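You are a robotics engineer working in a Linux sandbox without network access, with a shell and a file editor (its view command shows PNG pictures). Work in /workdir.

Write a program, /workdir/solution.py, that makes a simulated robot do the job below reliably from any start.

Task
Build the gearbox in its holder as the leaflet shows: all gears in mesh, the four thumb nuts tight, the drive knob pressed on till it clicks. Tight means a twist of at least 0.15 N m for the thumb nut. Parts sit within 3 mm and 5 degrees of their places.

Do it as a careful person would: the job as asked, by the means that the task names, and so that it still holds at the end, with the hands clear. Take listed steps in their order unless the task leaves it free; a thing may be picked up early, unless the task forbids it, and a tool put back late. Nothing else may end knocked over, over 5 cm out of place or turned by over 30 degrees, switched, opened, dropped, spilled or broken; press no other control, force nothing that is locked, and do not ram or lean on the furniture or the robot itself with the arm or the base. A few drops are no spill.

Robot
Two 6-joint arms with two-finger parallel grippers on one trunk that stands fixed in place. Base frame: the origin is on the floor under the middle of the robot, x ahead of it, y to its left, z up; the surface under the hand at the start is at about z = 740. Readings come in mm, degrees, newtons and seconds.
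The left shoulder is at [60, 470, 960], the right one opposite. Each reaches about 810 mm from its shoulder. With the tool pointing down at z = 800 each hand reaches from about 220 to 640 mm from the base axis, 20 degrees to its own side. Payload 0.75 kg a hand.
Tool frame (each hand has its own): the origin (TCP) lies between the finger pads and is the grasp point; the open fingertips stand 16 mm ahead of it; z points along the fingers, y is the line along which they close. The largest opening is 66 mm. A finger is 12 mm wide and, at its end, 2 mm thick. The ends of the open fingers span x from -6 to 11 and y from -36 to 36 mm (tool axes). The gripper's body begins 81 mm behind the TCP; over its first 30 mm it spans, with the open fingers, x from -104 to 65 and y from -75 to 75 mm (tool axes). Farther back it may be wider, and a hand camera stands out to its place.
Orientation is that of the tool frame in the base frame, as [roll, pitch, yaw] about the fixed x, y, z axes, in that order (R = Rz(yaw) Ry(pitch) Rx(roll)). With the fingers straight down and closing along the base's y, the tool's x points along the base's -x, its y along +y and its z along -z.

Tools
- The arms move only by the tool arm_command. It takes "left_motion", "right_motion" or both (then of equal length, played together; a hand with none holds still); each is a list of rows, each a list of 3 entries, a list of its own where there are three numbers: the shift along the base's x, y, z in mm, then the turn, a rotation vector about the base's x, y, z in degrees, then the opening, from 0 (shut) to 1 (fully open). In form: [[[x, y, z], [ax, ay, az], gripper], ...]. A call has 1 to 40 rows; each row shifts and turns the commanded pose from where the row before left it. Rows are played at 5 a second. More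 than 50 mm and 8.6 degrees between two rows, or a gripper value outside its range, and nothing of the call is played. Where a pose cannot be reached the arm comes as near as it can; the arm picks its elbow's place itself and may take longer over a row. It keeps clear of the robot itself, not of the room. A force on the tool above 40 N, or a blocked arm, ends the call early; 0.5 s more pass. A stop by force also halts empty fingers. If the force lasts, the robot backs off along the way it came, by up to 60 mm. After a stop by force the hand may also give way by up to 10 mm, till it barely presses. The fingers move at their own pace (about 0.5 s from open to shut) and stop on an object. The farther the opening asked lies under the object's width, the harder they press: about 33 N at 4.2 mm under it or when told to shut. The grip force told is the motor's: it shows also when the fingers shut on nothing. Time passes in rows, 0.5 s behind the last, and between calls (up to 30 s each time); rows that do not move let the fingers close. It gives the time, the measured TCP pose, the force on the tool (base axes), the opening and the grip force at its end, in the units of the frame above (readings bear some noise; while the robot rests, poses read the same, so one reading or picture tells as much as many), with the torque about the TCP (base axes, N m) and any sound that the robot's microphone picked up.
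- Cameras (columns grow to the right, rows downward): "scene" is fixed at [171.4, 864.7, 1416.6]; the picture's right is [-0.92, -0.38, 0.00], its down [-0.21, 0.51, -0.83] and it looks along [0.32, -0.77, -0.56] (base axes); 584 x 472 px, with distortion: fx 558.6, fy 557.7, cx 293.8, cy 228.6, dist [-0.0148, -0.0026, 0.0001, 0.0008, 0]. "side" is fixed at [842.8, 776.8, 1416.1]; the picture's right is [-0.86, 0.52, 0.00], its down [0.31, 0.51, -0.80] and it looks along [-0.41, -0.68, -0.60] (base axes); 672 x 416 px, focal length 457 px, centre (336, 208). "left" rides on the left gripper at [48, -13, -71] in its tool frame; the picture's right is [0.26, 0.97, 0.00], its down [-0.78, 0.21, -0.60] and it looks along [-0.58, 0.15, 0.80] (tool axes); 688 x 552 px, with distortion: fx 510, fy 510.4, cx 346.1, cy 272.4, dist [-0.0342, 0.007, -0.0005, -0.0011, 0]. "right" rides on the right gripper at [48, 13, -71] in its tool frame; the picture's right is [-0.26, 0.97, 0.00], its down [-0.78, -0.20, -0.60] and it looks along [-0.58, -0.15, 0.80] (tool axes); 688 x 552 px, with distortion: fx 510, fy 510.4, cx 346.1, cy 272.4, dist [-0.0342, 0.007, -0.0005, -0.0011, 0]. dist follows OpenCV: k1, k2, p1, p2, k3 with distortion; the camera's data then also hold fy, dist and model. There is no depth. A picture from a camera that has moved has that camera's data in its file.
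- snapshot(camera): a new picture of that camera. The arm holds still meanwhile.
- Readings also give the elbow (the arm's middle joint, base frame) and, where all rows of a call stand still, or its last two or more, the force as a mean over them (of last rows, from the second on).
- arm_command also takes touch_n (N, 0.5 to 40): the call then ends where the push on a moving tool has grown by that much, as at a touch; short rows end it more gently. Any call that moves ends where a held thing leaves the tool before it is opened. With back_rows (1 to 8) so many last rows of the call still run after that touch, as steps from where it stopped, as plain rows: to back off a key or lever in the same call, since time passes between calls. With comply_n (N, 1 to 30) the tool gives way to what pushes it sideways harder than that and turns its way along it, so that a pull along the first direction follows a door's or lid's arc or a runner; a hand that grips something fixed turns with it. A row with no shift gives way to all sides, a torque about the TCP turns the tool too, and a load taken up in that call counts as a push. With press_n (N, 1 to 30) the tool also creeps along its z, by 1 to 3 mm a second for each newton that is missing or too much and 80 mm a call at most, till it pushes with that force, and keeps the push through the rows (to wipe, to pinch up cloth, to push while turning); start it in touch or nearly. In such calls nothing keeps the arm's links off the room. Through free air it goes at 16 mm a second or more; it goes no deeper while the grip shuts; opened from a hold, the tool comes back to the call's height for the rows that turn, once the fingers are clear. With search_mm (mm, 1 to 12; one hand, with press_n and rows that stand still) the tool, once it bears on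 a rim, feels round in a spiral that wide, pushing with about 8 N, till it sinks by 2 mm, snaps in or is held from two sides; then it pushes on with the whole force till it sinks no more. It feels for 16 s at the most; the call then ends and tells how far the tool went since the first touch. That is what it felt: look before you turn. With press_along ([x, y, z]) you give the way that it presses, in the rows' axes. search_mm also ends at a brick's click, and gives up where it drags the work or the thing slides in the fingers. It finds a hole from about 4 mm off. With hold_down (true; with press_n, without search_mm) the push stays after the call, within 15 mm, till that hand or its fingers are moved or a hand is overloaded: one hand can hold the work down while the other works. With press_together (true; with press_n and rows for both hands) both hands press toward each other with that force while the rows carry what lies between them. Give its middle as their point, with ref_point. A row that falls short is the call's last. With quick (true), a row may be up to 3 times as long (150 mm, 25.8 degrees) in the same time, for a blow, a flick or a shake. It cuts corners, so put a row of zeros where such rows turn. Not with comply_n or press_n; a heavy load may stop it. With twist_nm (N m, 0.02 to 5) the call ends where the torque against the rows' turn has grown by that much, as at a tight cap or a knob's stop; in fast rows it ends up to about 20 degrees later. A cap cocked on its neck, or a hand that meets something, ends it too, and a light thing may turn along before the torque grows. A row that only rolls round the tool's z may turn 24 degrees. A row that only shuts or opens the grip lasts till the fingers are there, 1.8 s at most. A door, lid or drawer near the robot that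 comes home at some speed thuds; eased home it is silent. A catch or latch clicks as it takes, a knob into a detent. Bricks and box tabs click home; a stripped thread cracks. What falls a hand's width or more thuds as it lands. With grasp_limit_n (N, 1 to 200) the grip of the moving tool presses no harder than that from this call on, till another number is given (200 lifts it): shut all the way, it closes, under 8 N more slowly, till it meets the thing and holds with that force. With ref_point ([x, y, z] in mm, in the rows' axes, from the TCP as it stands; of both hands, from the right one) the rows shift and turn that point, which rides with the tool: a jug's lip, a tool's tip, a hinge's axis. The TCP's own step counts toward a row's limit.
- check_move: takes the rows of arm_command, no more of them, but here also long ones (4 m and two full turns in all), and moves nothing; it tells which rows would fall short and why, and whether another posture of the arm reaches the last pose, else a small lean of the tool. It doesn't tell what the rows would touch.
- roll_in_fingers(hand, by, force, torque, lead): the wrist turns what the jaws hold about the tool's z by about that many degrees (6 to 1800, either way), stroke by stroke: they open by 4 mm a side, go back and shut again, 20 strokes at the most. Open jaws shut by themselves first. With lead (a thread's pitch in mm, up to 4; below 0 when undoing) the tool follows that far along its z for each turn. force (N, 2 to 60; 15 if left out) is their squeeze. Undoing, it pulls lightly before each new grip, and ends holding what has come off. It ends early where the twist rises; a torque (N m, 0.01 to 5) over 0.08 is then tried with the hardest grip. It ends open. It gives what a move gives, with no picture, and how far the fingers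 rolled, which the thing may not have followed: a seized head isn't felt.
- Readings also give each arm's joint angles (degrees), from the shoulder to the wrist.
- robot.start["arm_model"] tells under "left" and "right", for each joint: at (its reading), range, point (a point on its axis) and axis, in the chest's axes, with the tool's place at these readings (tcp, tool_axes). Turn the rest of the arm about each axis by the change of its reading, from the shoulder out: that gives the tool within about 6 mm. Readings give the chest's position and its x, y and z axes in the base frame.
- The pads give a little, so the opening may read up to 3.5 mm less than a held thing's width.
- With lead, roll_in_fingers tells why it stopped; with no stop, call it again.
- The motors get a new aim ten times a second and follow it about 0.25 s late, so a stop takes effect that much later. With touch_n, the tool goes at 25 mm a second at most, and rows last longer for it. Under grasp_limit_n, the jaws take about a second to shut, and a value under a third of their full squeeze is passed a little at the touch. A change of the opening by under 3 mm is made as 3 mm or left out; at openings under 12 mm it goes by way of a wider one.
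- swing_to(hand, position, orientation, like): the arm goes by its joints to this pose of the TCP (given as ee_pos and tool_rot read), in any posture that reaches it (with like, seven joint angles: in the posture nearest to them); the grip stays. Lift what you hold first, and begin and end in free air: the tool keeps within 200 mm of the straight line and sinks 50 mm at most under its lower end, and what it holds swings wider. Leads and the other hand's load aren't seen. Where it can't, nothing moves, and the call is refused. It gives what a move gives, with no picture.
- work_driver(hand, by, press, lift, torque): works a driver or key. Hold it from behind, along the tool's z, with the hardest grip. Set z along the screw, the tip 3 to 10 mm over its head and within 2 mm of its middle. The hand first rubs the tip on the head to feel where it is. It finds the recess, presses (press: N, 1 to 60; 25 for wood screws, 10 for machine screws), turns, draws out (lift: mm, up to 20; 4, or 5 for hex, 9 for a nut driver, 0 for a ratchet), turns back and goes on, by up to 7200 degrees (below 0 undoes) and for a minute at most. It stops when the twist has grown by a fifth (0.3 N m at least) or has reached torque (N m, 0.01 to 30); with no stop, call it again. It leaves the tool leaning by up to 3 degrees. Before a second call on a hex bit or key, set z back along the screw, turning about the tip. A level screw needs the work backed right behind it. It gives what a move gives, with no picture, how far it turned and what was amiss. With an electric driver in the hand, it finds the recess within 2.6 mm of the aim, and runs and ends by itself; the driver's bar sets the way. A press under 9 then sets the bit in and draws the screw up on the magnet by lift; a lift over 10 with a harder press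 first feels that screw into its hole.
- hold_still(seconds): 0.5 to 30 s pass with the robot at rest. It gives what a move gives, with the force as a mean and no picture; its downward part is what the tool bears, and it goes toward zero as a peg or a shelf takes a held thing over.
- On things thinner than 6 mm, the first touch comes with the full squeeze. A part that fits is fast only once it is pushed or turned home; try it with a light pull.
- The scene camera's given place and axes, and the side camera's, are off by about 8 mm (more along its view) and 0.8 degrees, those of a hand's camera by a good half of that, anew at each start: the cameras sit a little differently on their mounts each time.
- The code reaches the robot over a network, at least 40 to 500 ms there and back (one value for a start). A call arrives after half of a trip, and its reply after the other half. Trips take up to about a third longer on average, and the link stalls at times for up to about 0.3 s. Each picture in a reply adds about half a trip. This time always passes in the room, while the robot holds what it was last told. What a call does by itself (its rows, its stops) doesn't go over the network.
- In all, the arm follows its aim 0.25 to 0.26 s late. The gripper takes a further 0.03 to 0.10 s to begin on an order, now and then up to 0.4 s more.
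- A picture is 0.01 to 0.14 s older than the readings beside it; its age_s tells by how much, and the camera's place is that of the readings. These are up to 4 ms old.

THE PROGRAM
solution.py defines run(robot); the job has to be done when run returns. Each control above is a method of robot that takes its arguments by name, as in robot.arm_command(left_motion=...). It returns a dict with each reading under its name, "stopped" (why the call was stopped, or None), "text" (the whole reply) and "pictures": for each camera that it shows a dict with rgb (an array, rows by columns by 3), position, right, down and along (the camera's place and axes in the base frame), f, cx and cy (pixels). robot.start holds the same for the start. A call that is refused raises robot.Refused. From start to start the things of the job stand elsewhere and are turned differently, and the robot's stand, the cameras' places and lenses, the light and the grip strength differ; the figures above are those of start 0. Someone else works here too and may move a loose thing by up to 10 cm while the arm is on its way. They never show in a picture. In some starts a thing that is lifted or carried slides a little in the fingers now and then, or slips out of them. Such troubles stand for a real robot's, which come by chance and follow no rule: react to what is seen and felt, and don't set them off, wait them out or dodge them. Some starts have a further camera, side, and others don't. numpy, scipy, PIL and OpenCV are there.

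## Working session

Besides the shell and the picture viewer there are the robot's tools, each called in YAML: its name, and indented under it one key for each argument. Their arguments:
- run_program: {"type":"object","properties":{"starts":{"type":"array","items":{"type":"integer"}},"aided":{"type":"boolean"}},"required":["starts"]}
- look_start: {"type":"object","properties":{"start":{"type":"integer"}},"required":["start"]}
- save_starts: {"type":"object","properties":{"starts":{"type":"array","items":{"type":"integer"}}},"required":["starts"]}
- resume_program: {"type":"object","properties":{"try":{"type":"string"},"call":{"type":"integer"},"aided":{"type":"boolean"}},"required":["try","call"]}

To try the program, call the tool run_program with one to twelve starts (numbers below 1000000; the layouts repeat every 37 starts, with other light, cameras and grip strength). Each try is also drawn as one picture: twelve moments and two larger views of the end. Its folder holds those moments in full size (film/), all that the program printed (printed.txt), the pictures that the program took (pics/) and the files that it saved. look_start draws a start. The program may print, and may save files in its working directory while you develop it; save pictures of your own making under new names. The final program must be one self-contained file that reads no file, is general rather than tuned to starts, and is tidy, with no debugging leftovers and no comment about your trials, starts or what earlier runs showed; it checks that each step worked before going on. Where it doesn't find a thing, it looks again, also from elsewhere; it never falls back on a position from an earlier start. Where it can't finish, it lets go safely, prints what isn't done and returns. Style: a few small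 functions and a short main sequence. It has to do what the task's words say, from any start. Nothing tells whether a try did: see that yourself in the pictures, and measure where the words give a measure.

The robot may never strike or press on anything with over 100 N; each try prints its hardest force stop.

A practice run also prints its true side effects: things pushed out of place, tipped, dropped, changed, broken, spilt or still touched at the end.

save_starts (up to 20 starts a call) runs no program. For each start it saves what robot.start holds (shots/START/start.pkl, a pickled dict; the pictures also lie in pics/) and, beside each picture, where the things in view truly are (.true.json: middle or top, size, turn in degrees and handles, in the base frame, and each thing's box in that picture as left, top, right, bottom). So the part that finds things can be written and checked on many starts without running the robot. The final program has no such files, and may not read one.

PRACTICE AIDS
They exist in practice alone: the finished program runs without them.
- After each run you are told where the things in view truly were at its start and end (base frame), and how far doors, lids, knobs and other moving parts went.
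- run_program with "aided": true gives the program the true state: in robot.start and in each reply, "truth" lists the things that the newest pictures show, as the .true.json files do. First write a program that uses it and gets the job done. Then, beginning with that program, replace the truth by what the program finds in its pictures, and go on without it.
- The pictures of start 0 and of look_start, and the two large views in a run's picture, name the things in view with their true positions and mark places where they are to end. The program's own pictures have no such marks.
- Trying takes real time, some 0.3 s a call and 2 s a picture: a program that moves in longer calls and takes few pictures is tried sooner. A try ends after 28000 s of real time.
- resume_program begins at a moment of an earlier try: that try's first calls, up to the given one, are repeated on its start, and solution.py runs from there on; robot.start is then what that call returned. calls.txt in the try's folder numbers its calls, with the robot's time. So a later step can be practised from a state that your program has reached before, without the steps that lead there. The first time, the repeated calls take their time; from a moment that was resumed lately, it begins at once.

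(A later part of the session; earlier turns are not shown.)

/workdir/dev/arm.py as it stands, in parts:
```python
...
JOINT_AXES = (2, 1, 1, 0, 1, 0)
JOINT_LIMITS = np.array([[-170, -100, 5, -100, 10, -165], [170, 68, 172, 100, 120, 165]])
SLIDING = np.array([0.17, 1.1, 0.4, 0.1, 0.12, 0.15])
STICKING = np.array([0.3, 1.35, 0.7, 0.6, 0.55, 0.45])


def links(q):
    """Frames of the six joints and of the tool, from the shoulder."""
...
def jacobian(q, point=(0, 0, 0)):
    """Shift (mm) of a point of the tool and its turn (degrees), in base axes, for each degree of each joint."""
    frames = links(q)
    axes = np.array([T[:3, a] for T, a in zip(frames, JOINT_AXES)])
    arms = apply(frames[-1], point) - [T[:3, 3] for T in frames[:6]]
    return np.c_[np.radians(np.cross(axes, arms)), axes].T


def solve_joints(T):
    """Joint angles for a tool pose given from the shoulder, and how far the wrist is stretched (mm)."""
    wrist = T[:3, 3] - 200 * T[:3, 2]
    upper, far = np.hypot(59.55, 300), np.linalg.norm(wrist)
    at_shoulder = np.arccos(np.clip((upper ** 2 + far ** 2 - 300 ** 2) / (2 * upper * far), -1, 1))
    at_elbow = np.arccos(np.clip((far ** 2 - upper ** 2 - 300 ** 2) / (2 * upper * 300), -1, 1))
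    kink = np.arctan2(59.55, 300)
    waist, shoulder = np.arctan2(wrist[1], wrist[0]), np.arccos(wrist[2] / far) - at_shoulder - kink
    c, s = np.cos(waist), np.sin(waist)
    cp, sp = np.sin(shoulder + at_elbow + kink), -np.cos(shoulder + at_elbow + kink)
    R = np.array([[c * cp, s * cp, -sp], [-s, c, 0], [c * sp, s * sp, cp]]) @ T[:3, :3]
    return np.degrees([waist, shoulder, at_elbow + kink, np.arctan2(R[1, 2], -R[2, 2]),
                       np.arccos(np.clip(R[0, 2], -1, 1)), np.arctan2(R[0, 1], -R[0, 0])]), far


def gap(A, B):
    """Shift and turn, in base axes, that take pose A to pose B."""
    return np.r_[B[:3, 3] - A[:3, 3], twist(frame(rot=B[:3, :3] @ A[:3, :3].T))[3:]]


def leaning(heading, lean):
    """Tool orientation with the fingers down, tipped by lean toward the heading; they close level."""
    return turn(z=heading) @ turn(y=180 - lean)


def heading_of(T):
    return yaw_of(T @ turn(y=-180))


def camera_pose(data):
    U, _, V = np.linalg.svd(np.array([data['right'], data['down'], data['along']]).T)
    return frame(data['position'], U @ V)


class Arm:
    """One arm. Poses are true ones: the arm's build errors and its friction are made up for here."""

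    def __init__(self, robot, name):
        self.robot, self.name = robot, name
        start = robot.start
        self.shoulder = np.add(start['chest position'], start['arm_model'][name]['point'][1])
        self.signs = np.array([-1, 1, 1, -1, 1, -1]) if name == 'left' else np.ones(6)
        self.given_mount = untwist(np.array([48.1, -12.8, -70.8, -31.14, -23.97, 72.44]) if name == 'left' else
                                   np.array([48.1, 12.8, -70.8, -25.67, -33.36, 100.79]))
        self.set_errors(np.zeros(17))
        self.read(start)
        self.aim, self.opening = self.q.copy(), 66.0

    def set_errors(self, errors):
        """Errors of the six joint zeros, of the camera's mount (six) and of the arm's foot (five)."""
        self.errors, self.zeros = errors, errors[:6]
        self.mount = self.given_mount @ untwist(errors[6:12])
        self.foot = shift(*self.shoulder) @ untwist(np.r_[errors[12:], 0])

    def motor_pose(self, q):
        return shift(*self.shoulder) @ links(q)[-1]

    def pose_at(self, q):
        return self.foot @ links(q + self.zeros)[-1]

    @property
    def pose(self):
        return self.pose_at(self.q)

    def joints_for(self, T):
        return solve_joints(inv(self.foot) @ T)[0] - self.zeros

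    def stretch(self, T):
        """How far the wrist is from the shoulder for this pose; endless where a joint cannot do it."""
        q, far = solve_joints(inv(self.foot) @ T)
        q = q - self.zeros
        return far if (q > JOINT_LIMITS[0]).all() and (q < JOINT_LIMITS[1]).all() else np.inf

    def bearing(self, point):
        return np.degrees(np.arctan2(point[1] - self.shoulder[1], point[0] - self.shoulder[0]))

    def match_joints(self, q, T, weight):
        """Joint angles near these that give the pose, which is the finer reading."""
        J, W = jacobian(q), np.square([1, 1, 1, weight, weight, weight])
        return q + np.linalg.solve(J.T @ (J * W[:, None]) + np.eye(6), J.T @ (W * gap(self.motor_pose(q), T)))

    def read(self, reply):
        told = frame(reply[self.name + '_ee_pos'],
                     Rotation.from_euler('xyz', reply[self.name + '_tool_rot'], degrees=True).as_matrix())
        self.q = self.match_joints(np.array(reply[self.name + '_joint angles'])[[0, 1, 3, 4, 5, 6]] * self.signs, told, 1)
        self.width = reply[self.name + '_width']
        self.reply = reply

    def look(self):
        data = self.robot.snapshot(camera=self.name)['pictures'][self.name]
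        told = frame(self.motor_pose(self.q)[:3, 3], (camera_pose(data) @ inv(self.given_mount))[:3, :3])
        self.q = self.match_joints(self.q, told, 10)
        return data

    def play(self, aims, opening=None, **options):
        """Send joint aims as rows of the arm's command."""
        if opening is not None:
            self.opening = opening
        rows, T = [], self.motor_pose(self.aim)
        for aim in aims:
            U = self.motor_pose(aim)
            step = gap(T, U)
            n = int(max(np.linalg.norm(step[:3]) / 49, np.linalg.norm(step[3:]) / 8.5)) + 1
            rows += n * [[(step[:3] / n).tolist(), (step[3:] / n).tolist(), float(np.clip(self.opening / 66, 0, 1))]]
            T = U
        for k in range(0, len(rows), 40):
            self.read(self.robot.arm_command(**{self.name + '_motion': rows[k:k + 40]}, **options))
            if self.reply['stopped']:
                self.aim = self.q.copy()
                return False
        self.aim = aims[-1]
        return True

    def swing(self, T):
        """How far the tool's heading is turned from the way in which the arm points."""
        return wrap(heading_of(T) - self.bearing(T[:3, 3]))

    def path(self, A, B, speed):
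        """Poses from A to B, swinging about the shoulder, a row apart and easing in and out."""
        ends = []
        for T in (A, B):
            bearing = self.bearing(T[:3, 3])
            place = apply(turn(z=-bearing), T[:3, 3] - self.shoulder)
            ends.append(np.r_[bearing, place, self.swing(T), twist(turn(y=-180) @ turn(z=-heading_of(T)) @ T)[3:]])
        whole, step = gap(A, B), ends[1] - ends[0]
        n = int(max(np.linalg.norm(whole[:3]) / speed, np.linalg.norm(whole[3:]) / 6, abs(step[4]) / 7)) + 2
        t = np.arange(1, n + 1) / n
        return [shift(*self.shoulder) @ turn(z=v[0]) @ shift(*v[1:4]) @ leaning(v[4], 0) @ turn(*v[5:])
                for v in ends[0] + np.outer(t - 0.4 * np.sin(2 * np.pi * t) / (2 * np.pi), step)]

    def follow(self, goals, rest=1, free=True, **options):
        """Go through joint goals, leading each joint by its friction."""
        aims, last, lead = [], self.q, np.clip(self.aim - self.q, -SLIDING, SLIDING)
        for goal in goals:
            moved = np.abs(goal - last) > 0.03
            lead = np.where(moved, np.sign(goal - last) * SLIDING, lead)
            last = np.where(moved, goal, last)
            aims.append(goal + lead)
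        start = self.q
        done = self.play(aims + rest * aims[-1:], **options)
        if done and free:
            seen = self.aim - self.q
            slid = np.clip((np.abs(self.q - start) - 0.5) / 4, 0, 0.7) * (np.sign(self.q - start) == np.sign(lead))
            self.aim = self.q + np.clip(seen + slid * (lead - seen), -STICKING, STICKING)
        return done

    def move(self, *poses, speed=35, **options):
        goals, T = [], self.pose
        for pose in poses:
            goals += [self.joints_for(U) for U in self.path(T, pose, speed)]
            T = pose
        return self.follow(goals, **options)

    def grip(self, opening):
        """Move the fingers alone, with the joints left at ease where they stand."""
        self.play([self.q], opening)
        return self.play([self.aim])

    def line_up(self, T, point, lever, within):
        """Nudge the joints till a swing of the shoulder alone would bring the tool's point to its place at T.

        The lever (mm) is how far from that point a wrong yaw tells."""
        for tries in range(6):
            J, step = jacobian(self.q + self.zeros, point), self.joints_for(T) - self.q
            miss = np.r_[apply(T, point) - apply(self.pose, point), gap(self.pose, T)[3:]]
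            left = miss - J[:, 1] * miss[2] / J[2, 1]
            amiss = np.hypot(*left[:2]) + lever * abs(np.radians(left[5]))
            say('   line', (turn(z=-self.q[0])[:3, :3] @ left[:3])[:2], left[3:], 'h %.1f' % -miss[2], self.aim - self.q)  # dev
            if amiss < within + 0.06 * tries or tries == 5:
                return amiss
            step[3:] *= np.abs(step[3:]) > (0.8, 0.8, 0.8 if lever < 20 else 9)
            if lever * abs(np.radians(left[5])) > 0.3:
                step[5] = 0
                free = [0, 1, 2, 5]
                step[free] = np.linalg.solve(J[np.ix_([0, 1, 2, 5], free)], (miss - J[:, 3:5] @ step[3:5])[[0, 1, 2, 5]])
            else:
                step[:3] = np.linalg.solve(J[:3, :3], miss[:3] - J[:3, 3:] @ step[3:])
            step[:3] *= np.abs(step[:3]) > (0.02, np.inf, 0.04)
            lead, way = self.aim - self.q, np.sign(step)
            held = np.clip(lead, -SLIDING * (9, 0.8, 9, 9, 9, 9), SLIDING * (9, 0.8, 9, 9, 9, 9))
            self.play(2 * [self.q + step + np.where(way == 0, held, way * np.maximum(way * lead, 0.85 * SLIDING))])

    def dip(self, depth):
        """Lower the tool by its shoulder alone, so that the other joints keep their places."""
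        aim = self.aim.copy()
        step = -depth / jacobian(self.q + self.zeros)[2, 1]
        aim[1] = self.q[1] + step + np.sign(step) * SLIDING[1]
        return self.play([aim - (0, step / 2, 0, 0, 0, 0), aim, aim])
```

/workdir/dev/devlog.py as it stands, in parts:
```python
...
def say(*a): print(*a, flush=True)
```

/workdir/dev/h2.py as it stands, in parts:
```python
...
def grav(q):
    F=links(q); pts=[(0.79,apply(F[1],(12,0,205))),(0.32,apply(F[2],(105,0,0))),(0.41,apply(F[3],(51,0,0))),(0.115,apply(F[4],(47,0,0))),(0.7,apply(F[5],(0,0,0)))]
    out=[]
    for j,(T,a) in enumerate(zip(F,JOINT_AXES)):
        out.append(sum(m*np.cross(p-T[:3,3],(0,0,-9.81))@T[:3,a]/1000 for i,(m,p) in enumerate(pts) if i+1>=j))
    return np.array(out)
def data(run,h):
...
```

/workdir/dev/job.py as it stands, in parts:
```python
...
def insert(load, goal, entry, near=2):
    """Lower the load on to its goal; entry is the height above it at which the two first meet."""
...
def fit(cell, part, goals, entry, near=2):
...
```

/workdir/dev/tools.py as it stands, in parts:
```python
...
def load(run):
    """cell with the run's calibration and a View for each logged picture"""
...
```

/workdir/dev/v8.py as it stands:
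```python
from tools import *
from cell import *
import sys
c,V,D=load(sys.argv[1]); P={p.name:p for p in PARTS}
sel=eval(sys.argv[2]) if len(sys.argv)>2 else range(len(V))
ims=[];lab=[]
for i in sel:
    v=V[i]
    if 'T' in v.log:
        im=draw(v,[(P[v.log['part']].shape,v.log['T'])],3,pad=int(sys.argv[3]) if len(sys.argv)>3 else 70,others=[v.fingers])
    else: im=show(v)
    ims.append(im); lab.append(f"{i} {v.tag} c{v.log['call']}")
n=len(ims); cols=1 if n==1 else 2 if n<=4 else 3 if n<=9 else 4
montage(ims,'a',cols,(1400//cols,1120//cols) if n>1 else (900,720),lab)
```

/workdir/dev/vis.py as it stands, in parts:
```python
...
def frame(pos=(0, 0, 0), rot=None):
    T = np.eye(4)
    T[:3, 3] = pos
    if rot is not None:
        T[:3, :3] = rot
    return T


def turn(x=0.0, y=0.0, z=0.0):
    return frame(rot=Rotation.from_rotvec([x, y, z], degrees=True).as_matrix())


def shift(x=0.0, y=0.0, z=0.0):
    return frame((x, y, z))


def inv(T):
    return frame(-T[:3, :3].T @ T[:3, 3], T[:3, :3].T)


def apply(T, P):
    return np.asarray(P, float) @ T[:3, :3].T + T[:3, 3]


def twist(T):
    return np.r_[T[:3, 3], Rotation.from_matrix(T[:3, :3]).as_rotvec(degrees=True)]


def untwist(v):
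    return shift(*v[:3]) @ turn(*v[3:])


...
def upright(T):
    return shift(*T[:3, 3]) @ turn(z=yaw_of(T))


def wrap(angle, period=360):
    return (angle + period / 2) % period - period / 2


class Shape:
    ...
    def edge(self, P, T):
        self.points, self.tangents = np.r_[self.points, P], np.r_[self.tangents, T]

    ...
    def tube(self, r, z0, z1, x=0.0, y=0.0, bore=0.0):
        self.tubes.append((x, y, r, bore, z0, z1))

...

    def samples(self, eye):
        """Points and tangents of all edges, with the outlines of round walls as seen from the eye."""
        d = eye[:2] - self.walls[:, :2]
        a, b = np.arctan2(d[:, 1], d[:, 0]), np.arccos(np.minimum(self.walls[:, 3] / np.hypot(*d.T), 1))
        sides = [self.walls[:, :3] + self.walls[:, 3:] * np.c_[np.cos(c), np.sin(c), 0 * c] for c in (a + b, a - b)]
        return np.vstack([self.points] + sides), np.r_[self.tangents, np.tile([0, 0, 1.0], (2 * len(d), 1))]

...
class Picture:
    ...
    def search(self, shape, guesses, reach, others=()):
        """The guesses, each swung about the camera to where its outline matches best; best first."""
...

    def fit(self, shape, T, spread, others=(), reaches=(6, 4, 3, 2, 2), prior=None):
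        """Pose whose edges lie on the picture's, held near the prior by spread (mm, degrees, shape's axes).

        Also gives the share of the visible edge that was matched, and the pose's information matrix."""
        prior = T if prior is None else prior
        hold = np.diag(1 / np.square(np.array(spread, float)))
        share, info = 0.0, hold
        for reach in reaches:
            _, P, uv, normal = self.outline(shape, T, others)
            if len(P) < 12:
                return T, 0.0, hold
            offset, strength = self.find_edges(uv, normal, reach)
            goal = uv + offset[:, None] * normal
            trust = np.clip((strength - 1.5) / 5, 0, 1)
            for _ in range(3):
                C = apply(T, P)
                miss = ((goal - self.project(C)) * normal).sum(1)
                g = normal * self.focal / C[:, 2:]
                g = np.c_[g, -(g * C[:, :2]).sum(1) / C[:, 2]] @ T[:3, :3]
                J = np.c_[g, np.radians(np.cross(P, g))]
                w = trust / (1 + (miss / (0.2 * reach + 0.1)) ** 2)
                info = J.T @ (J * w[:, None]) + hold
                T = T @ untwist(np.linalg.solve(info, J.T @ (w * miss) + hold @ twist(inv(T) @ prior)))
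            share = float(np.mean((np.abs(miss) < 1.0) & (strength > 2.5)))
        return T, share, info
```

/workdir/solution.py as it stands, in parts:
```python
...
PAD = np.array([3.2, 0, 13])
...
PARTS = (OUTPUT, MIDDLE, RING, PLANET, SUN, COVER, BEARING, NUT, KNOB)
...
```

```bash
cd /workdir/dev; grep -v "line " ../runs/019_start12/printed.txt | sed -n '/inserted/,/turned/p' | cut -c1-170;  python3 v8.py 019_start12 "[0,5,6,7,8,10,14,15,16]" 130
```

```text
  inserted False 25.65148824253947
  place ball bearing [-2.95  0.59 -0.41 -0.07 -0.   -0.07] share 0.41 seen 0.57
== bearing: call 661 t 950
  place thumb nut [-0.29  0.01  0.21  0.03  0.02 -0.  ] share 0.96 seen 1.00
  grip left merit -4.8 lean 0 swing -2
  place thumb nut [ 0.16 -0.7  -0.25  0.01  0.03  0.18] share 0.91 seen 1.00
  at pick [-3.62  0.53 -3.23 -0.02 -0.55 -0.18]
  closed [-2.91  0.51 -3.04 -0.01 -0.32 -0.09] 20.4
  in hand [ 0.04  1.02 -0.49  1.57  0.    0.06] share 0.76 width 20.4
  in hand [ 0.07  0.03 -0.14  0.44 -0.35  0.19] share 0.78 width 20.4
   sink [-0.31 -0.42  7.32 -0.47 -0.15  0.24] [ 0.17  1.87  0.09  0.23 -0.09  0.35] [-0.1, -0.2, 16.5]
   sink [-0.31 -0.43  7.31 -0.45 -0.13  0.24] [ 0.17  1.85  0.17  0.23 -0.18  0.35] [0.4, -1.2, 16.7]
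  in hand [-0.12  0.6   0.26  2.11  0.41 -0.05] share 0.82 width 20.4
nut foot over stud top -2.428411159402799
== nut on: call 682 t 976
  place thumb nut [-0.26 -0.13  0.18  0.14  0.08 -2.43] share 0.87 seen 1.00
free [-0.61 -0.21 -2.25  0.    0.   17.83]
== nut free: call 688 t 982
left 0 82.52576281421354 -157.47423718578648
  before [-0.91  2.09  6.8  -0.54 -1.1  -0.05]
  turned [ 0.76  0.05  4.47  3.5  -0.61 -0.14] w 20.7 12.8 [11.7, -9.5, -0.3] [ 0.14  0.15 -0.01] tz 0.01 t 998.1 None 
```

View /workdir/pics/a.png

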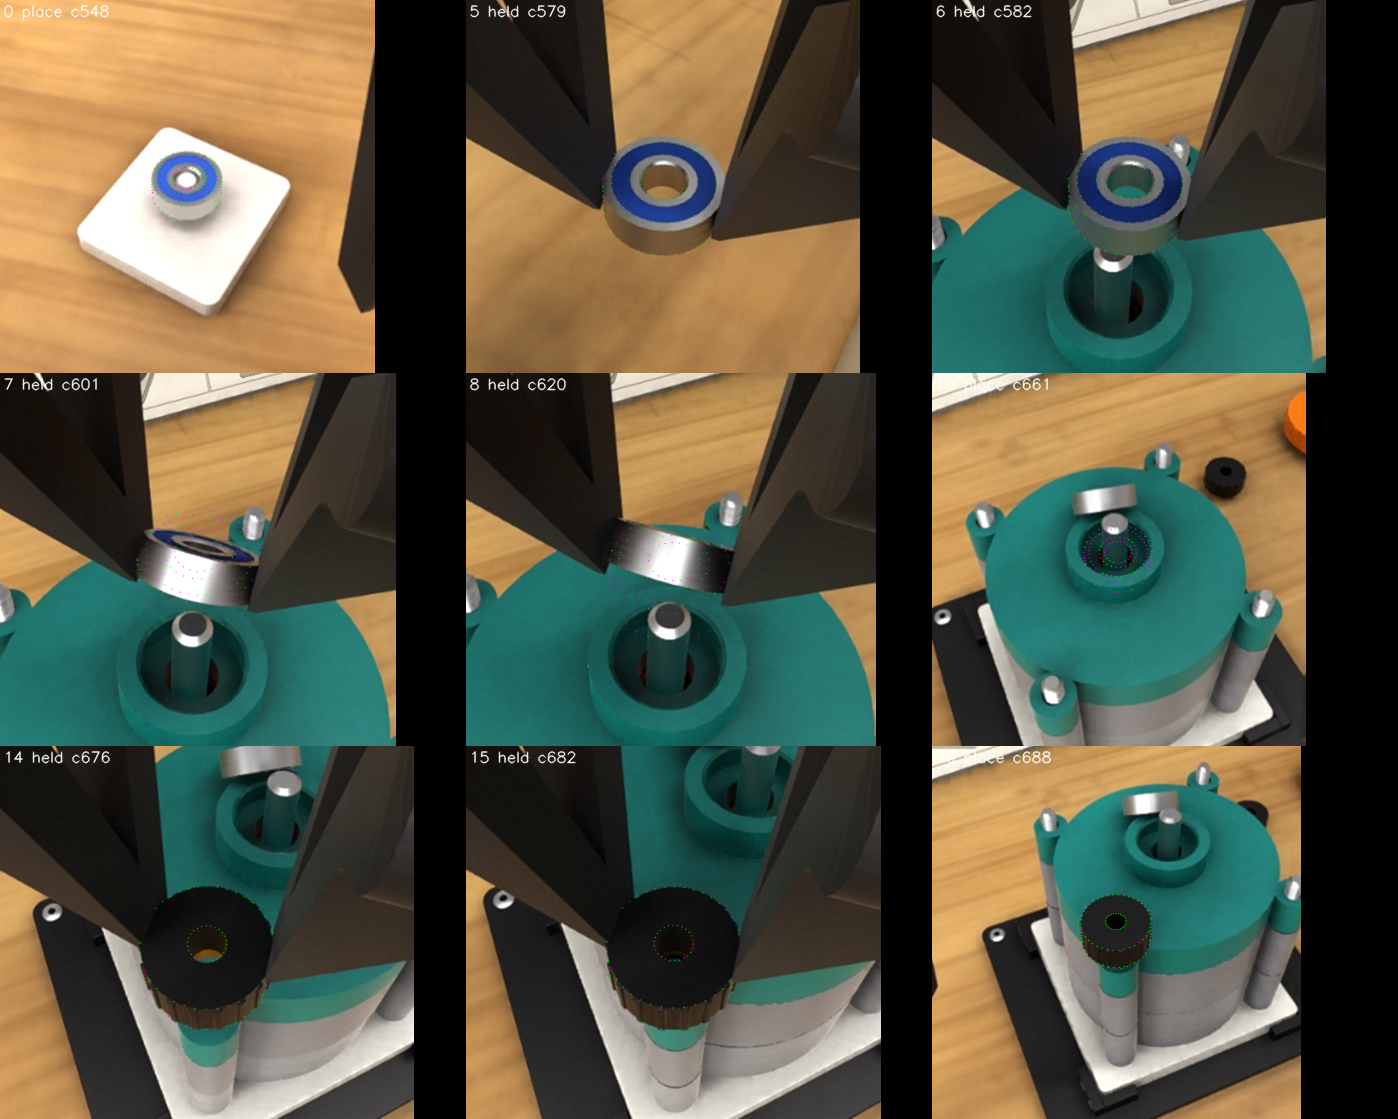

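```bash
cd /workdir/dev; python3 v8.py 017_start6 "[47,50,51,53]" 60; cat > h5.py <<'EOF'
from h2 import *
D=pickle.load(open('/workdir/runs/018_start6/log.pkl','rb'))
class Rb: start=pickle.load(open('/workdir/shots/6/start.pkl','rb'))
for h in ('right','left'):
    a=Arm(Rb,h); T=None; X=[];Y=[];Y2=[]
    for call,k,kw,r in D['trace']:
        if k=='swing_to' and kw['hand']==h: T=frame(kw['position'],Rotation.from_euler('xyz',kw['orientation'],degrees=True).as_matrix())
        if T is None or h+'_motion' not in kw: continue
        for s,t,g in kw[h+'_motion']: T=frame(T[:3,3]+s,(turn(*t)@T)[:3,:3])
        a.read(r); J=jacobian(a.q); J=np.r_[np.degrees(J[:3])/1000,J[3:]]
        X.append(solve_joints(inv(shift(*a.shoulder))@T)[0]-a.q); Y.append(-J.T@np.r_[r[h+'_contact_force'],r[h+'_moment']])
    X=np.array(X);Y=np.array(Y); print(h,'grav',grav(a.q))
    for j in range(6):
        p=np.polyfit(X[:,j],Y[:,j],1); print(j,'K %.2f zero at lead %.2f res %.2f std lead %.2f'%(p[0],-p[1]/p[0],np.std(Y[:,j]-np.polyval(p,X[:,j])),X[:,j].std()))
    print(np.linalg.lstsq(np.c_[X,np.ones(len(X))],Y,rcond=None)[0].T)
EOF
python3 h5.py
```

```text
right grav [ 0.    2.98  3.66 -0.   -0.01  0.  ]
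0 K 0.74 zero at lead -0.00 res 0.34 std lead 0.07
1 K 1.01 zero at lead -1.11 res 0.91 std lead 0.59
2 K 1.19 zero at lead 0.03 res 1.39 std lead 0.39
3 K 0.17 zero at lead -0.04 res 0.09 std lead 0.17
4 K 0.80 zero at lead -0.05 res 0.89 std lead 0.26
5 K 0.04 zero at lead -0.08 res 0.03 std lead 0.19
[[ 0.43  0.19 -0.16  0.55 -0.23 -0.17  0.17]
 [-1.98  0.64  2.45 -0.73  2.83 -0.83  1.98]
 [-3.47 -0.65  4.07 -1.48  6.15 -1.09  1.48]
 [-0.13  0.04  0.03  0.16  0.03  0.07  0.07]
 [-2.33 -0.75  2.48 -0.83  4.14 -0.49  0.52]
 [-0.14 -0.    0.06  0.03  0.09  0.07  0.03]]
left grav [ 0.    7.68  3.34 -0.01 -0.07  0.  ]
0 K 0.94 zero at lead -0.00 res 0.18 std lead 0.12
1 K 1.11 zero at lead -0.97 res 0.66 std lead 0.52
2 K 2.67 zero at lead -0.26 res 1.04 std lead 0.26
3 K 0.05 zero at lead -0.57 res 0.10 std lead 0.12
4 K 1.44 zero at lead 0.17 res 0.60 std lead 0.18
5 K 0.02 zero at lead -0.18 res 0.02 std lead 0.15
[[ 1.23 -0.02 -0.21  0.39 -0.05  0.01 -0.1 ]
 [-0.87  0.45  2.26  0.44  2.12 -0.78  1.31]
 [-1.32 -0.97  3.65  2.    4.68 -0.63  0.14]
 [ 0.6   0.02 -0.06  0.11 -0.03 -0.05 -0.  ]
 [-0.38 -0.91  1.84  1.15  2.62 -0.21 -0.44]
 [ 0.1   0.02 -0.01 -0.02 -0.   -0.03  0.02]]
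```

View /workdir/pics/a.png

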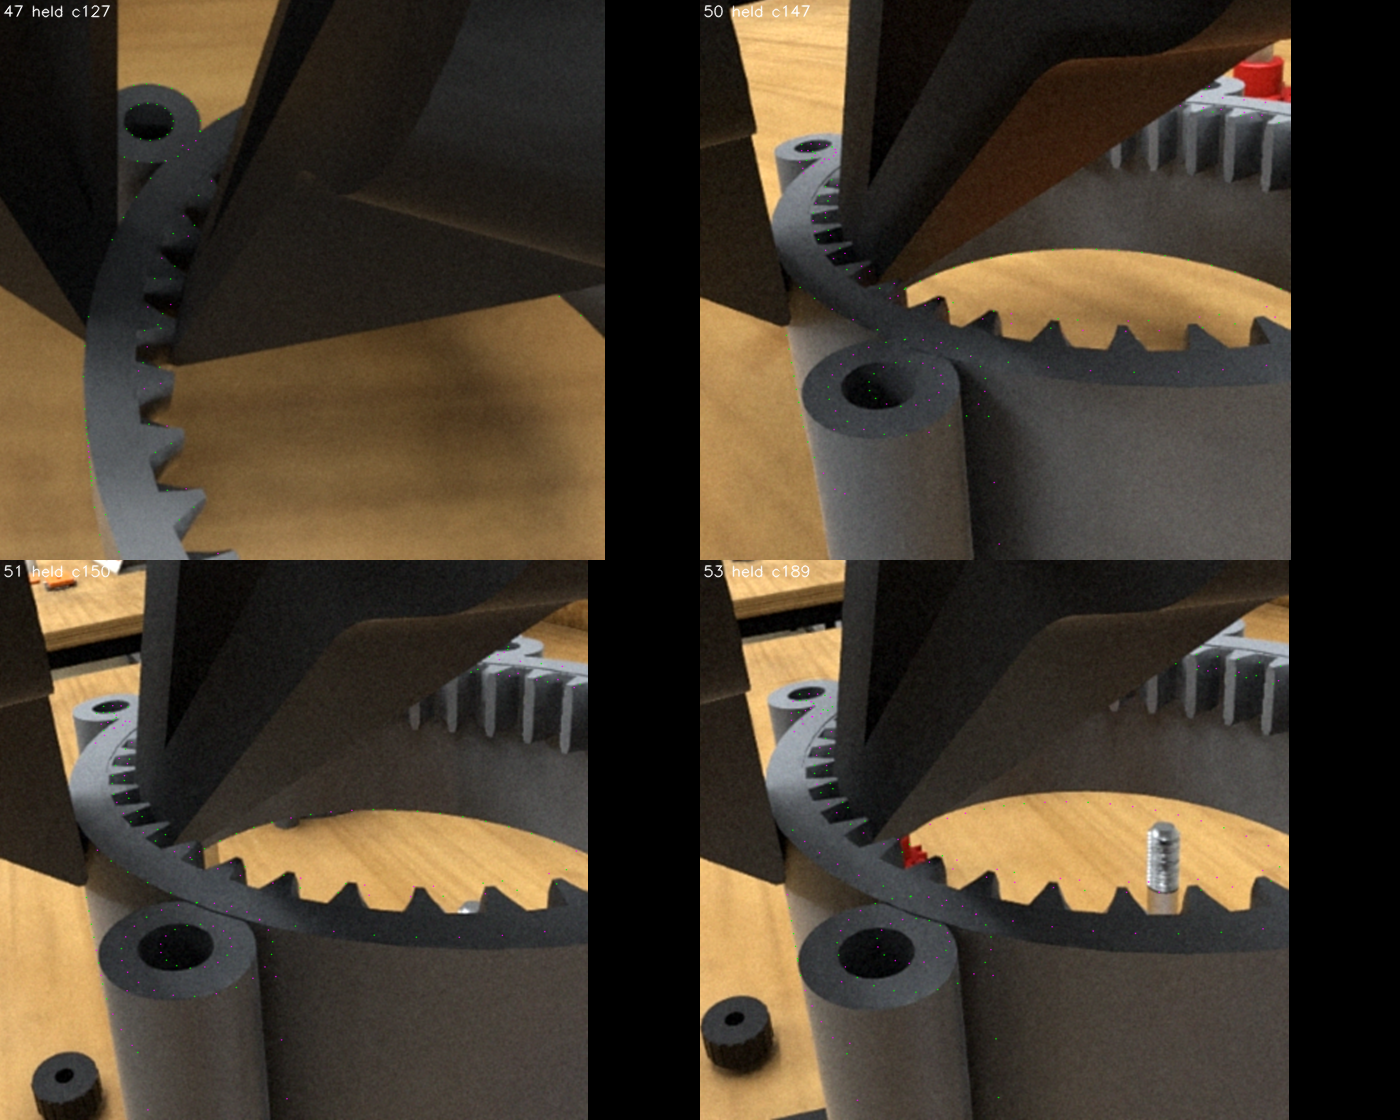

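```bash
cd /workdir/dev; cat > h6.py <<'EOF'
from h2 import *
for run,h,x in (('017_start12','left',[1.05,-0.78,7.28,1.08,-0.81,-0.12]),('017_start6','left',[1.38,0.17,10.01,1.01,-0.78,-0.12]),('017_start6','right',[0.98,-0.29,6.4,-0.51,-0.86,0.07])):
    a,T0,L=data(run,h); S=inv(shift(*a.shoulder)); x=np.array(x)
    X=[];Y=[];R=[]
    for l in L:
        T=l['T'][-1]; c=solve_joints(S@frame(T[:3,3]+x[:3],(T@turn(*x[3:6]))[:3,:3]))[0]
        if len(l['T'])==5 and l['w']<40 and l['call']<(330 if 'start12' in run else 385):
            J=jacobian(l['q']); J=np.r_[np.degrees(J[:3])/1000,J[3:]]
            X.append(c-l['q']); Y.append(-J.T@np.r_[l['F'],l['M']]); R.append([l['F'][2],J[2,1],l['g'][1]])
    X,Y,R=map(np.array,(X,Y,R)); print(run,h,len(X),'r',R[:,1].mean(),'g',R[:,2].mean())
    for lo,hi in ((-2,2),(2,4),(4,6),(6,8),(8,10),(10,12),(12,14),(14,20)):
        k=(R[:,0]>lo)&(R[:,0]<=hi)
        if k.sum(): print('  Fz',lo,hi,k.sum(),'lead',X[k].mean(0),'sd',X[k].std(0)[[1,2,4]],'tau',Y[k].mean(0))
EOF
python3 h6.py
```

```text
017_start12 left 75 r -0.5758920231990574 g 8.89304712228436
  Fz -2 2 1 lead [ 0.22 -0.6   0.45  0.2  -0.85 -0.24] sd [0. 0. 0.] tau [-0.07  0.45 -0.67  0.   -0.91 -0.03]
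  Fz 2 4 15 lead [ 0.04 -0.3   0.01 -0.05 -0.24 -0.07] sd [0.2  0.39 0.24] tau [ 0.05  1.31  0.6   0.   -0.05  0.02]
  Fz 4 6 2 lead [-0.27 -0.24  0.41 -0.05 -0.41 -0.28] sd [0.08 0.04 0.02] tau [-0.34  1.9  -0.92 -0.05 -1.55 -0.03]
  Fz 6 8 12 lead [-0.04 -0.15  0.35 -0.1  -0.39 -0.16] sd [0.28 0.28 0.22] tau [ 0.11  3.68  1.24 -0.14 -0.49 -0.01]
  Fz 8 10 10 lead [-0.11  0.02  0.27 -0.17 -0.37 -0.05] sd [0.28 0.29 0.31] tau [-0.2   5.35  3.04  0.01  0.31 -0.01]
  Fz 10 12 12 lead [-0.18 -0.11  0.27 -0.14 -0.2  -0.15] sd [0.17 0.19 0.17] tau [-0.37  6.81  4.47 -0.07  0.94 -0.03]
  Fz 12 14 7 lead [-0.09 -0.05  0.29 -0.23 -0.33 -0.15] sd [0.23 0.2  0.25] tau [-0.11  7.58  4.93 -0.15  0.98 -0.03]
  Fz 14 20 5 lead [-0.09  0.16  0.18 -0.12 -0.43 -0.15] sd [0.15 0.16 0.12] tau [-0.15  9.03  5.44 -0.01  0.74 -0.02]
017_start6 left 39 r -0.6241635472712953 g 9.097647962091713
  Fz 2 4 4 lead [ 0.23 -0.18 -0.37  0.32 -0.15 -0.17] sd [0.09 0.14 0.22] tau [-0.04  1.65  0.77  0.01  0.14 -0.  ]
  Fz 4 6 6 lead [ 0.36  0.04 -0.11 -0.02 -0.05  0.26] sd [0.18 0.36 0.21] tau [0.01 3.11 1.55 0.   0.18 0.02]
  Fz 6 8 12 lead [ 0.38  0.1  -0.02 -0.03 -0.11  0.21] sd [0.1  0.18 0.2 ] tau [-0.    4.08  2.15 -0.01  0.35  0.  ]
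  Fz 8 10 8 lead [ 0.35  0.11  0.21 -0.05 -0.2   0.25] sd [0.13 0.21 0.31] tau [0.24 5.76 3.47 0.04 0.77 0.03]
  Fz 10 12 4 lead [ 0.38  0.07  0.35 -0.13 -0.22  0.3 ] sd [0.06 0.07 0.09] tau [ 0.19  7.18  4.63 -0.02  1.17 -0.01]
  Fz 12 14 2 lead [ 0.29  0.15  0.18 -0.04 -0.02  0.15] sd [0.11 0.21 0.34] tau [ 0.09  8.65  5.94 -0.04  1.71 -0.01]
017_start6 right 113 r -0.6281049745381696 g 9.258328788467255
  Fz -2 2 28 lead [ 0.11 -0.95  0.86  0.01 -0.61  0.32] sd [0.35 0.5  0.28] tau [-0.18  1.04  0.86 -0.11  0.2   0.15]
  Fz 2 4 51 lead [ 0.15 -0.82  0.87  0.06 -0.74  0.2 ] sd [0.25 0.38 0.35] tau [-0.23  1.47  0.77 -0.14 -0.1   0.11]
  Fz 4 6 8 lead [ 0.04 -0.55  0.58 -0.08 -0.47  0.24] sd [0.22 0.43 0.18] tau [ 0.22  2.88  1.42 -0.23 -0.02  0.07]
  Fz 6 8 6 lead [ 0.04 -0.45  0.37 -0.03 -0.31 -0.03] sd [0.1  0.25 0.24] tau [ 0.85  4.73  3.47 -0.52  1.02  0.06]
  Fz 8 10 10 lead [ 0.23 -0.46  0.57 -0.27 -0.37  0.22] sd [0.25 0.31 0.37] tau [ 1.44  6.1   4.4  -0.58  1.33  0.09]
  Fz 10 12 5 lead [ 0.23 -0.4   0.57 -0.3  -0.3   0.2 ] sd [0.25 0.11 0.12] tau [ 1.71  7.43  5.7  -0.79  1.89  0.11]
  Fz 12 14 1 lead [ 0.21 -0.12  0.39 -0.24 -0.06  0.34] sd [0. 0. 0.] tau [ 1.62  8.22  6.12 -0.88  1.97  0.13]
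```

```bash
cd /workdir/dev; mkdir -p old1; cp vis.py arm.py parts.py cell.py plan.py job.py devlog.py old1/
python3 - <<'EOF'
import re
s=open('arm.py').read()
head=s[:s.index('class Arm:')]
head=head.replace('''SLIDING = np.array([0.17, 1.1, 0.4, 0.1, 0.12, 0.15])
STICKING = np.array([0.3, 1.35, 0.7, 0.6, 0.55, 0.45])
''','''MASSES = ((1, (12, 0, 205), 0.79), (2, (105, 0, 0), 0.32), (3, (51, 0, 0), 0.41), (4, (47, 0, 0), 0.12), (5, (0, 0, 0), 0.7))
# Degrees by which each joint's aim has to lead it: always, per N m of load, in moving, and per N m in moving.
LEADS = np.array([[0, 0, 0.17, 0], [0, -0.19, 0.5, 0.085], [0, -0.13, 0.22, 0.055],
                  [0, -0.8, 0.1, 0.2], [0, -0.75, 0.1, 0.2], [0, 0, 0.14, 0]])
LEAD_SPREAD = np.array([[0.03, 0, 0.06, 0], [0.15, 0.03, 0.15, 0.025], [0.1, 0.03, 0.1, 0.02],
                        [0.05, 0.4, 0.05, 0.1], [0.05, 0.25, 0.05, 0.1], [0.03, 0, 0.05, 0]])
LEAST_STEP = np.array([0.025, 0.1, 0.1, 0.15, 0.1, 0.2])
BREAKAWAY = np.array([0.25, 0.3, 0.5, 0.7, 0.7, 0.7])
SHAKE = np.array([0.6, 0, 0, 1.1, 1.1, 1.0])


class Setback(Exception):
    """Something went amiss that another try may mend."""
''')
head=head.replace('''def solve_joints(T):''','''def gravity(q):
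    """Torque (N m) that the arm's weight puts on each joint."""
    frames = links(q)
    pulls = [(k, apply(frames[k], centre), 9.81e-3 * mass) for k, centre, mass in MASSES]
    return np.array([sum(weight * ((p[0] - T[0, 3]) * T[1, axis] - (p[1] - T[1, 3]) * T[0, axis]) for k, p, weight in pulls if k >= j)
                     for j, (T, axis) in enumerate(zip(frames, JOINT_AXES))])


def solve_joints(T):''')
body='''class Arm:
    """One arm. Poses are true ones: the arm's build errors, its sag and its friction are made up for here."""

    def __init__(self, robot, name):
        self.robot, self.name = robot, name
        start = robot.start
        self.shoulder = np.add(start['chest position'], start['arm_model'][name]['point'][1])
        self.signs = np.array([-1, 1, 1, -1, 1, -1]) if name == 'left' else np.ones(6)
        self.given_mount = untwist(np.array([48.1, -12.8, -70.8, -31.14, -23.97, 72.44]) if name == 'left' else
                                   np.array([48.1, 12.8, -70.8, -25.67, -33.36, 100.79]))
        self.leads, self.doubts = LEADS.copy(), np.array([np.diag(spread ** 2) for spread in LEAD_SPREAD])
        self.set_errors(np.zeros(17))
        self.read(start)
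        self.aim, self.opening, self.anchored = self.at_ease(), 66.0, False

    def set_errors(self, errors):
        """Errors of the six joint zeros, of the camera's mount (six) and of the arm's foot (five)."""
        self.errors, self.zeros = errors, errors[:6]
        self.mount = self.given_mount @ untwist(errors[6:12])
        self.foot = shift(*self.shoulder) @ untwist(np.r_[errors[12:], 0])

    def motor_pose(self, q):
        return shift(*self.shoulder) @ links(q)[-1]

    def pose_at(self, q):
        return self.foot @ links(q + self.zeros)[-1]

    @property
    def pose(self):
        return self.pose_at(self.q)

    def joints_for(self, T):
        return solve_joints(inv(self.foot) @ T)[0] - self.zeros

    def stretch(self, T):
        """How far the wrist is from the shoulder for this pose; endless where a joint cannot do it."""
        q, far = solve_joints(inv(self.foot) @ T)
        q = q - self.zeros
        return far if (q > JOINT_LIMITS[0]).all() and (q < JOINT_LIMITS[1]).all() else np.inf

    def bearing(self, point):
        return np.degrees(np.arctan2(point[1] - self.shoulder[1], point[0] - self.shoulder[0]))

    def swing(self, T):
        """How far the tool's heading is turned from the way in which the arm points."""
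        return wrap(heading_of(T) - self.bearing(T[:3, 3]))

    def match_joints(self, q, T, weight):
        """Joint angles near these that give the pose, which is the finer reading."""
        J, W = jacobian(q), np.square([1, 1, 1, weight, weight, weight])
        return q + np.linalg.solve(J.T @ (J * W[:, None]) + np.eye(6), J.T @ (W * gap(self.motor_pose(q), T)))

    def read(self, reply):
        told = frame(reply[self.name + '_ee_pos'],
                     Rotation.from_euler('xyz', reply[self.name + '_tool_rot'], degrees=True).as_matrix())
        self.angles = reply[self.name + '_joint angles']
        self.q = self.match_joints(np.array(self.angles)[[0, 1, 3, 4, 5, 6]] * self.signs, told, 1)
        self.width, self.push = reply[self.name + '_width'], reply[self.name + '_contact_force'][2]
        self.reply = reply

    def look(self):
        data = self.robot.snapshot(camera=self.name)['pictures'][self.name]
        told = frame(self.motor_pose(self.q)[:3, 3], (camera_pose(data) @ inv(self.given_mount))[:3, :3])
        self.q = self.match_joints(self.q, told, 10)
        return data

    def terms(self, q, way, push=0):
        load = gravity(q) + (push * np.degrees(jacobian(q)[2]) / 1000 if push else 0)
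        return np.c_[np.ones(6), load, way, way * np.abs(load)]

    def aim_for(self, q, way, push=0):
        """Aims that bring the joints to q, each moving its way (0: at rest), while the tool bears down with push."""
        return q + (self.leads * self.terms(q, way, push)).sum(1)

    def at_ease(self):
        return self.aim_for(self.q, np.zeros(6))

    def learn(self, way):
        """Take note of the leads at which the joints that went these ways have come to rest."""
        for j, x in enumerate(self.terms(self.q, way)):
            if way[j]:
                P = self.doubts[j] + np.diag((0.15 * LEAD_SPREAD[j]) ** 2)
                gain = P @ x / (x @ P @ x + 0.18 ** 2)
                self.leads[j] += gain * np.clip(self.aim[j] - self.q[j] - x @ self.leads[j], -0.6, 0.6)
                self.doubts[j] = P - np.outer(gain, x @ P)

    def anchor(self):
        """Swing to the pose that the tool is thought to aim at: rows then start from a known command."""
        if not self.anchored:
            T = self.motor_pose(self.aim)
            try:
                self.read(self.robot.swing_to(hand=self.name, position=T[:3, 3].tolist(), like=self.angles,
                                              orientation=Rotation.from_matrix(T[:3, :3]).as_euler('xyz', degrees=True).tolist()))
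                self.anchored = not self.reply['stopped']
            except self.robot.Refused:
                pass

    def play(self, aims, opening=None, after=0, **options):
        """Send joint aims as rows of the arm's command; the opening changes after so many of them."""
        rows, T = [], self.motor_pose(self.aim)
        for k, aim in enumerate(aims):
            if opening is not None and k == after:
                self.opening = opening
            U = self.motor_pose(aim)
            step = gap(T, U)
            n = int(max(np.linalg.norm(step[:3]) / 49, np.linalg.norm(step[3:]) / 8.5)) + 1
            rows += n * [(step.reshape(2, 3) / n).round(6).tolist() + [float(np.clip(self.opening / 66, 0, 1))]]
            T = U
        for k in range(0, len(rows), 40):
            self.read(self.robot.arm_command(**{self.name + '_motion': rows[k:k + 40]}, **options))
            if self.reply['stopped']:
                self.aim, self.anchored = self.at_ease(), False
                raise Setback(f'the {self.name} arm was stopped: {self.reply["stopped"]}')
        self.aim = aims[-1]

    def path(self, A, B, speed):
        """Poses from A to B, swinging about the shoulder, a row apart and easing in and out."""
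        ends = []
        for T in (A, B):
            bearing = self.bearing(T[:3, 3])
            place = apply(turn(z=-bearing), T[:3, 3] - self.shoulder)
            ends.append(np.r_[bearing, place, self.swing(T), twist(turn(y=-180) @ turn(z=-heading_of(T)) @ T)[3:]])
        whole, step = gap(A, B), ends[1] - ends[0]
        n = int(max(np.linalg.norm(whole[:3]) / speed, np.linalg.norm(whole[3:]) / 6, abs(step[4]) / 7)) + 2
        t = np.arange(1, n + 1) / n
        return [shift(*self.shoulder) @ turn(z=v[0]) @ shift(*v[1:4]) @ leaning(v[4], 0) @ turn(*v[5:])
                for v in ends[0] + np.outer(t - 0.4 * np.sin(2 * np.pi * t) / (2 * np.pi), step)]

    def aims_along(self, poses, push=0):
        """Aims that lead through these poses, and how far each joint has then gone since it last turned round."""
        aims, last, run = [], self.q, np.zeros(6)
        for goal in map(self.joints_for, poses):
            run, last = np.where((goal - last) * run > 0, run, 0) + goal - last, goal
            aims.append(self.aim_for(goal, np.sign(run) * (np.abs(run) > 0.08), push))
        return aims, run

    def move(self, *poses, speed=35, settle=True, **options):
        """Go through free air, by way of these poses."""
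        aims, run = self.aims_along([U for A, B in zip((self.pose,) + poses, poses) for U in self.path(A, B, speed)])
        self.play(aims + settle * aims[-1:], **options)
        if settle:
            say('   move', self.aim - self.q - (self.leads * self.terms(self.q, np.sign(run))).sum(1), np.sign(run) * (np.abs(run) > 0.8), twist(inv(poses[-1]) @ self.pose)[:3], 'F %.1f' % self.push)  # dev
            self.learn(np.sign(run) * (np.abs(run) > 0.8))

    def grip(self, opening, **options):
        """Move the fingers alone, with the joints at ease."""
        self.play(2 * [self.at_ease()], opening, after=1, **options)

    def line_up(self, T, point, lever, within):
        """Nudge the joints till a swing of the shoulder alone would bring the tool's point down to its place at T.

        The lever (mm) is how far from that point a wrong yaw tells."""
        for tries in range(8):
            J = jacobian(self.q + self.zeros, point)
            miss = np.r_[apply(T, point) - apply(self.pose, point), gap(self.pose, T)[3:]]
            left = miss - J[:, 1] * miss[2] / J[2, 1]
            amiss, askew = np.hypot(*left[:2]) + lever * abs(np.radians(left[5])), np.hypot(*left[3:5]) > 0.9 + 0.1 * tries
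            say('   line', (turn(z=-self.q[0])[:3, :3] @ left[:3])[:2], left[3:], 'h %.1f' % -miss[2], 'F %.1f' % self.push)  # dev
            if amiss < within + 0.06 * tries and not askew or tries == 7:
                return
            rows, joints = (range(6), range(6)) if askew or amiss > 4 else ((0, 1, 2, 5), (0, 1, 4, 5))
            step = np.zeros(6)
            step[list(joints)] = np.linalg.solve(J[np.ix_(rows, joints)], miss[list(rows)])
            height = step[1] * -J[2, 1]
            step[1] = 0 if 3.5 < height < 12 else (7 - height) / J[2, 1]
            way = np.sign(step) * (np.abs(step) > LEAST_STEP)
            aim = self.aim_for(self.q + step * np.abs(way), way)
            self.play([aim + way * np.maximum(BREAKAWAY - np.abs(step), 0), aim, aim])

    def sink(self, depth, toward=None, push=0, shake=0):
        """Lower the tool by its shoulder; the other joints rest, or go to the pose given. Gives whether it was free."""
        J = jacobian(self.q + self.zeros)
        step = np.zeros(6) if toward is None else self.joints_for(toward) - self.q
        step[1] += (-depth - J[2] @ step) / J[2, 1]
        way = np.sign(step) * (np.abs(step) > 2.5 * LEAST_STEP)
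        way[1] = 1
        n = int(depth / 2.5) + 1
        aims = [self.aim_for(self.q + step * (k + 1) / n, way, push) for k in range(n)]
        self.play(aims + [aims[-1] + SHAKE * shake * k for k in (1, -0.9, 0.75, -0.6, 0.45, -0.3) if shake] + aims[-1:])
        if self.push < 4.5 and not push and not shake:
            self.learn(np.eye(6)[1])
        return self.push < 6
'''
open('arm.py','w').write(head+body)

s=open('vis.py').read()
s=s.replace('''    def samples(self, eye):''','''    def add(self, other, z):
        """Take in another shape of round parts, raised by z."""
        self.edge(other.points + (0, 0, z), other.tangents)
        self.walls = np.r_[self.walls, other.walls + (0, 0, z, 0)]
        self.tubes += [(*tube[:4], tube[4] + z, tube[5] + z) for tube in other.tubes]

    def samples(self, eye):''')
s=s.replace('''reaches=(6, 4, 3, 2, 2), prior=None):
        """Pose whose edges lie on the picture's, held near the prior by spread (mm, degrees, shape's axes).
''','''reaches=(6, 4, 3, 2, 2), prior=None, about=np.eye(4)):
        """Pose whose edges lie on the picture's, held near the prior by spread (mm, degrees) in a frame on the shape.
''')
s=s.replace('''        hold = np.diag(1 / np.square(np.array(spread, float)))
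''','''        hold = np.array([twist(inv(about) @ untwist(e) @ about) for e in 0.01 * np.eye(6)]) * 100 / spread
        hold = hold @ hold.T
''')
open('vis.py','w').write(s)
EOF
python3 - <<'EOF'
import sys; sys.path.insert(0,'/workdir/dev')
from arm import *
import h2
q=np.array([30,40,60,20,50,10.]); print(gravity(q),h2.grav(q))
EOF
cat > h7.py <<'EOF'
from tools import *
from cell import *
import sys,time
for run in sys.argv[1:]:
  c,V,D=load(run); P={p.name:p for p in PARTS}
  for i,v in enumerate(V):
    if v.tag=='held' and v.log['part'] in('ring gear',):
        p=P[v.log['part']]; held=v.arm.mount@v.log['T']; A=upright(inv(held)@shift(*PAD)@turn(y=-180)); t=time.time()
        G=[v.log['T']@A@turn(y=a,z=b)@inv(A) for a,b in ((0,0),(0,3),(0,-3),(0,6),(0,-6),(4,0),(-4,0),(10,0),(-10,0))]
        G+=[U for _,U in v.search(p.shape,G,20,[v.fingers])[:3]]
        F=[v.fit(p.shape,U,(3,1,3,2,10,6),[v.fingers],(10,8,6,4,3,2,2),prior=v.log['T'],about=A) for U in G]
        T,share,_=max(F,key=lambda f:f[1]); H=v.arm.mount@T; pad=apply(inv(H),PAD)
        print(i,'%.2f'%share,twist(inv(A)@inv(v.log['T'])@T@A),'pad r %.2f z %.1f ang %.1f head %.1f'%(np.hypot(*pad[:2]),pad[2],np.degrees(np.arctan2(pad[1],pad[0])),heading_of(inv(H))),np.array([f[1] for f in F]),'%.1fs'%(time.time()-t))
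EOF
python3 h7.py 017_start6 017_start12
```

```text
[ 0.    8.81  4.09 -0.2   0.36  0.  ] [ 0.    8.78  4.07 -0.2   0.36  0.  ]
47 0.79 [ 0.02  0.01 -0.06  0.03 -0.1   0.  ] pad r 38.87 z 23.3 ang -17.3 head -106.1 [0.78 0.79 0.78 0.52 0.73 0.79 0.79 0.41 0.44 0.78 0.78 0.79] 0.3s
50 0.86 [ 0.3  -0.07  0.83  0.45 -1.05 -4.32] pad r 38.66 z 25.0 ang 95.0 head 9.3 [0.49 0.46 0.85 0.47 0.86 0.44 0.46 0.37 0.42 0.85 0.85 0.46] 0.3s
51 0.80 [-1.8   0.44  2.12  0.72 -0.68 -3.56] pad r 38.74 z 25.1 ang 95.0 head 9.5 [0.44 0.46 0.8  0.41 0.46 0.41 0.38 0.43 0.38 0.8  0.63 0.44] 0.3s
52 0.82 [-0.06  0.47  0.04 -0.56 -0.19 -2.99] pad r 38.75 z 25.0 ang 95.0 head 9.0 [0.56 0.4  0.82 0.36 0.81 0.47 0.43 0.41 0.33 0.82 0.57 0.54] 0.3s
53 0.51 [-0.08  0.79  0.4  -0.72 -0.56 -4.17] pad r 39.16 z 25.8 ang 96.8 head 8.7 [0.36 0.45 0.51 0.46 0.43 0.35 0.43 0.43 0.38 0.42 0.49 0.45] 0.3s
80 0.82 [ 0.01  0.   -0.01 -0.   -0.   -0.  ] pad r 38.76 z 27.2 ang 92.4 head 3.2 [0.82 0.58 0.8  0.46 0.43 0.35 0.39 0.29 0.38 0.82 0.54 0.55] 0.3s
81 0.84 [-0.01 -0.    0.   -0.    0.    0.  ] pad r 38.73 z 27.3 ang 92.4 head 3.5 [0.84 0.56 0.84 0.31 0.38 0.3  0.42 0.36 0.39 0.84 0.62 0.48] 0.2s
47 0.83 [-0.02 -0.01  0.04 -0.02  0.09  0.01] pad r 39.07 z 22.2 ang -5.9 head -93.3 [0.81 0.81 0.83 0.5  0.83 0.81 0.83 0.43 0.45 0.81 0.81 0.67] 0.2s
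48 0.87 [ 0.    0.    0.    0.01 -0.01 -0.01] pad r 39.00 z 22.3 ang -5.8 head -92.9 [0.84 0.87 0.87 0.53 0.8  0.87 0.87 0.41 0.53 0.87 0.85 0.56] 0.2s
74 0.79 [ 0.03  0.14 -0.04 -0.02 -0.03  0.23] pad r 38.92 z 22.4 ang 175.5 head -97.1 [0.78 0.78 0.79 0.28 0.27 0.77 0.78 0.19 0.2  0.78 0.78 0.48] 0.2s
75 0.79 [ 0. -0.  0.  0.  0.  0.] pad r 38.87 z 22.4 ang 175.4 head -96.8 [0.79 0.79 0.79 0.31 0.3  0.79 0.79 0.23 0.21 0.79 0.46 0.79] 0.2s
```

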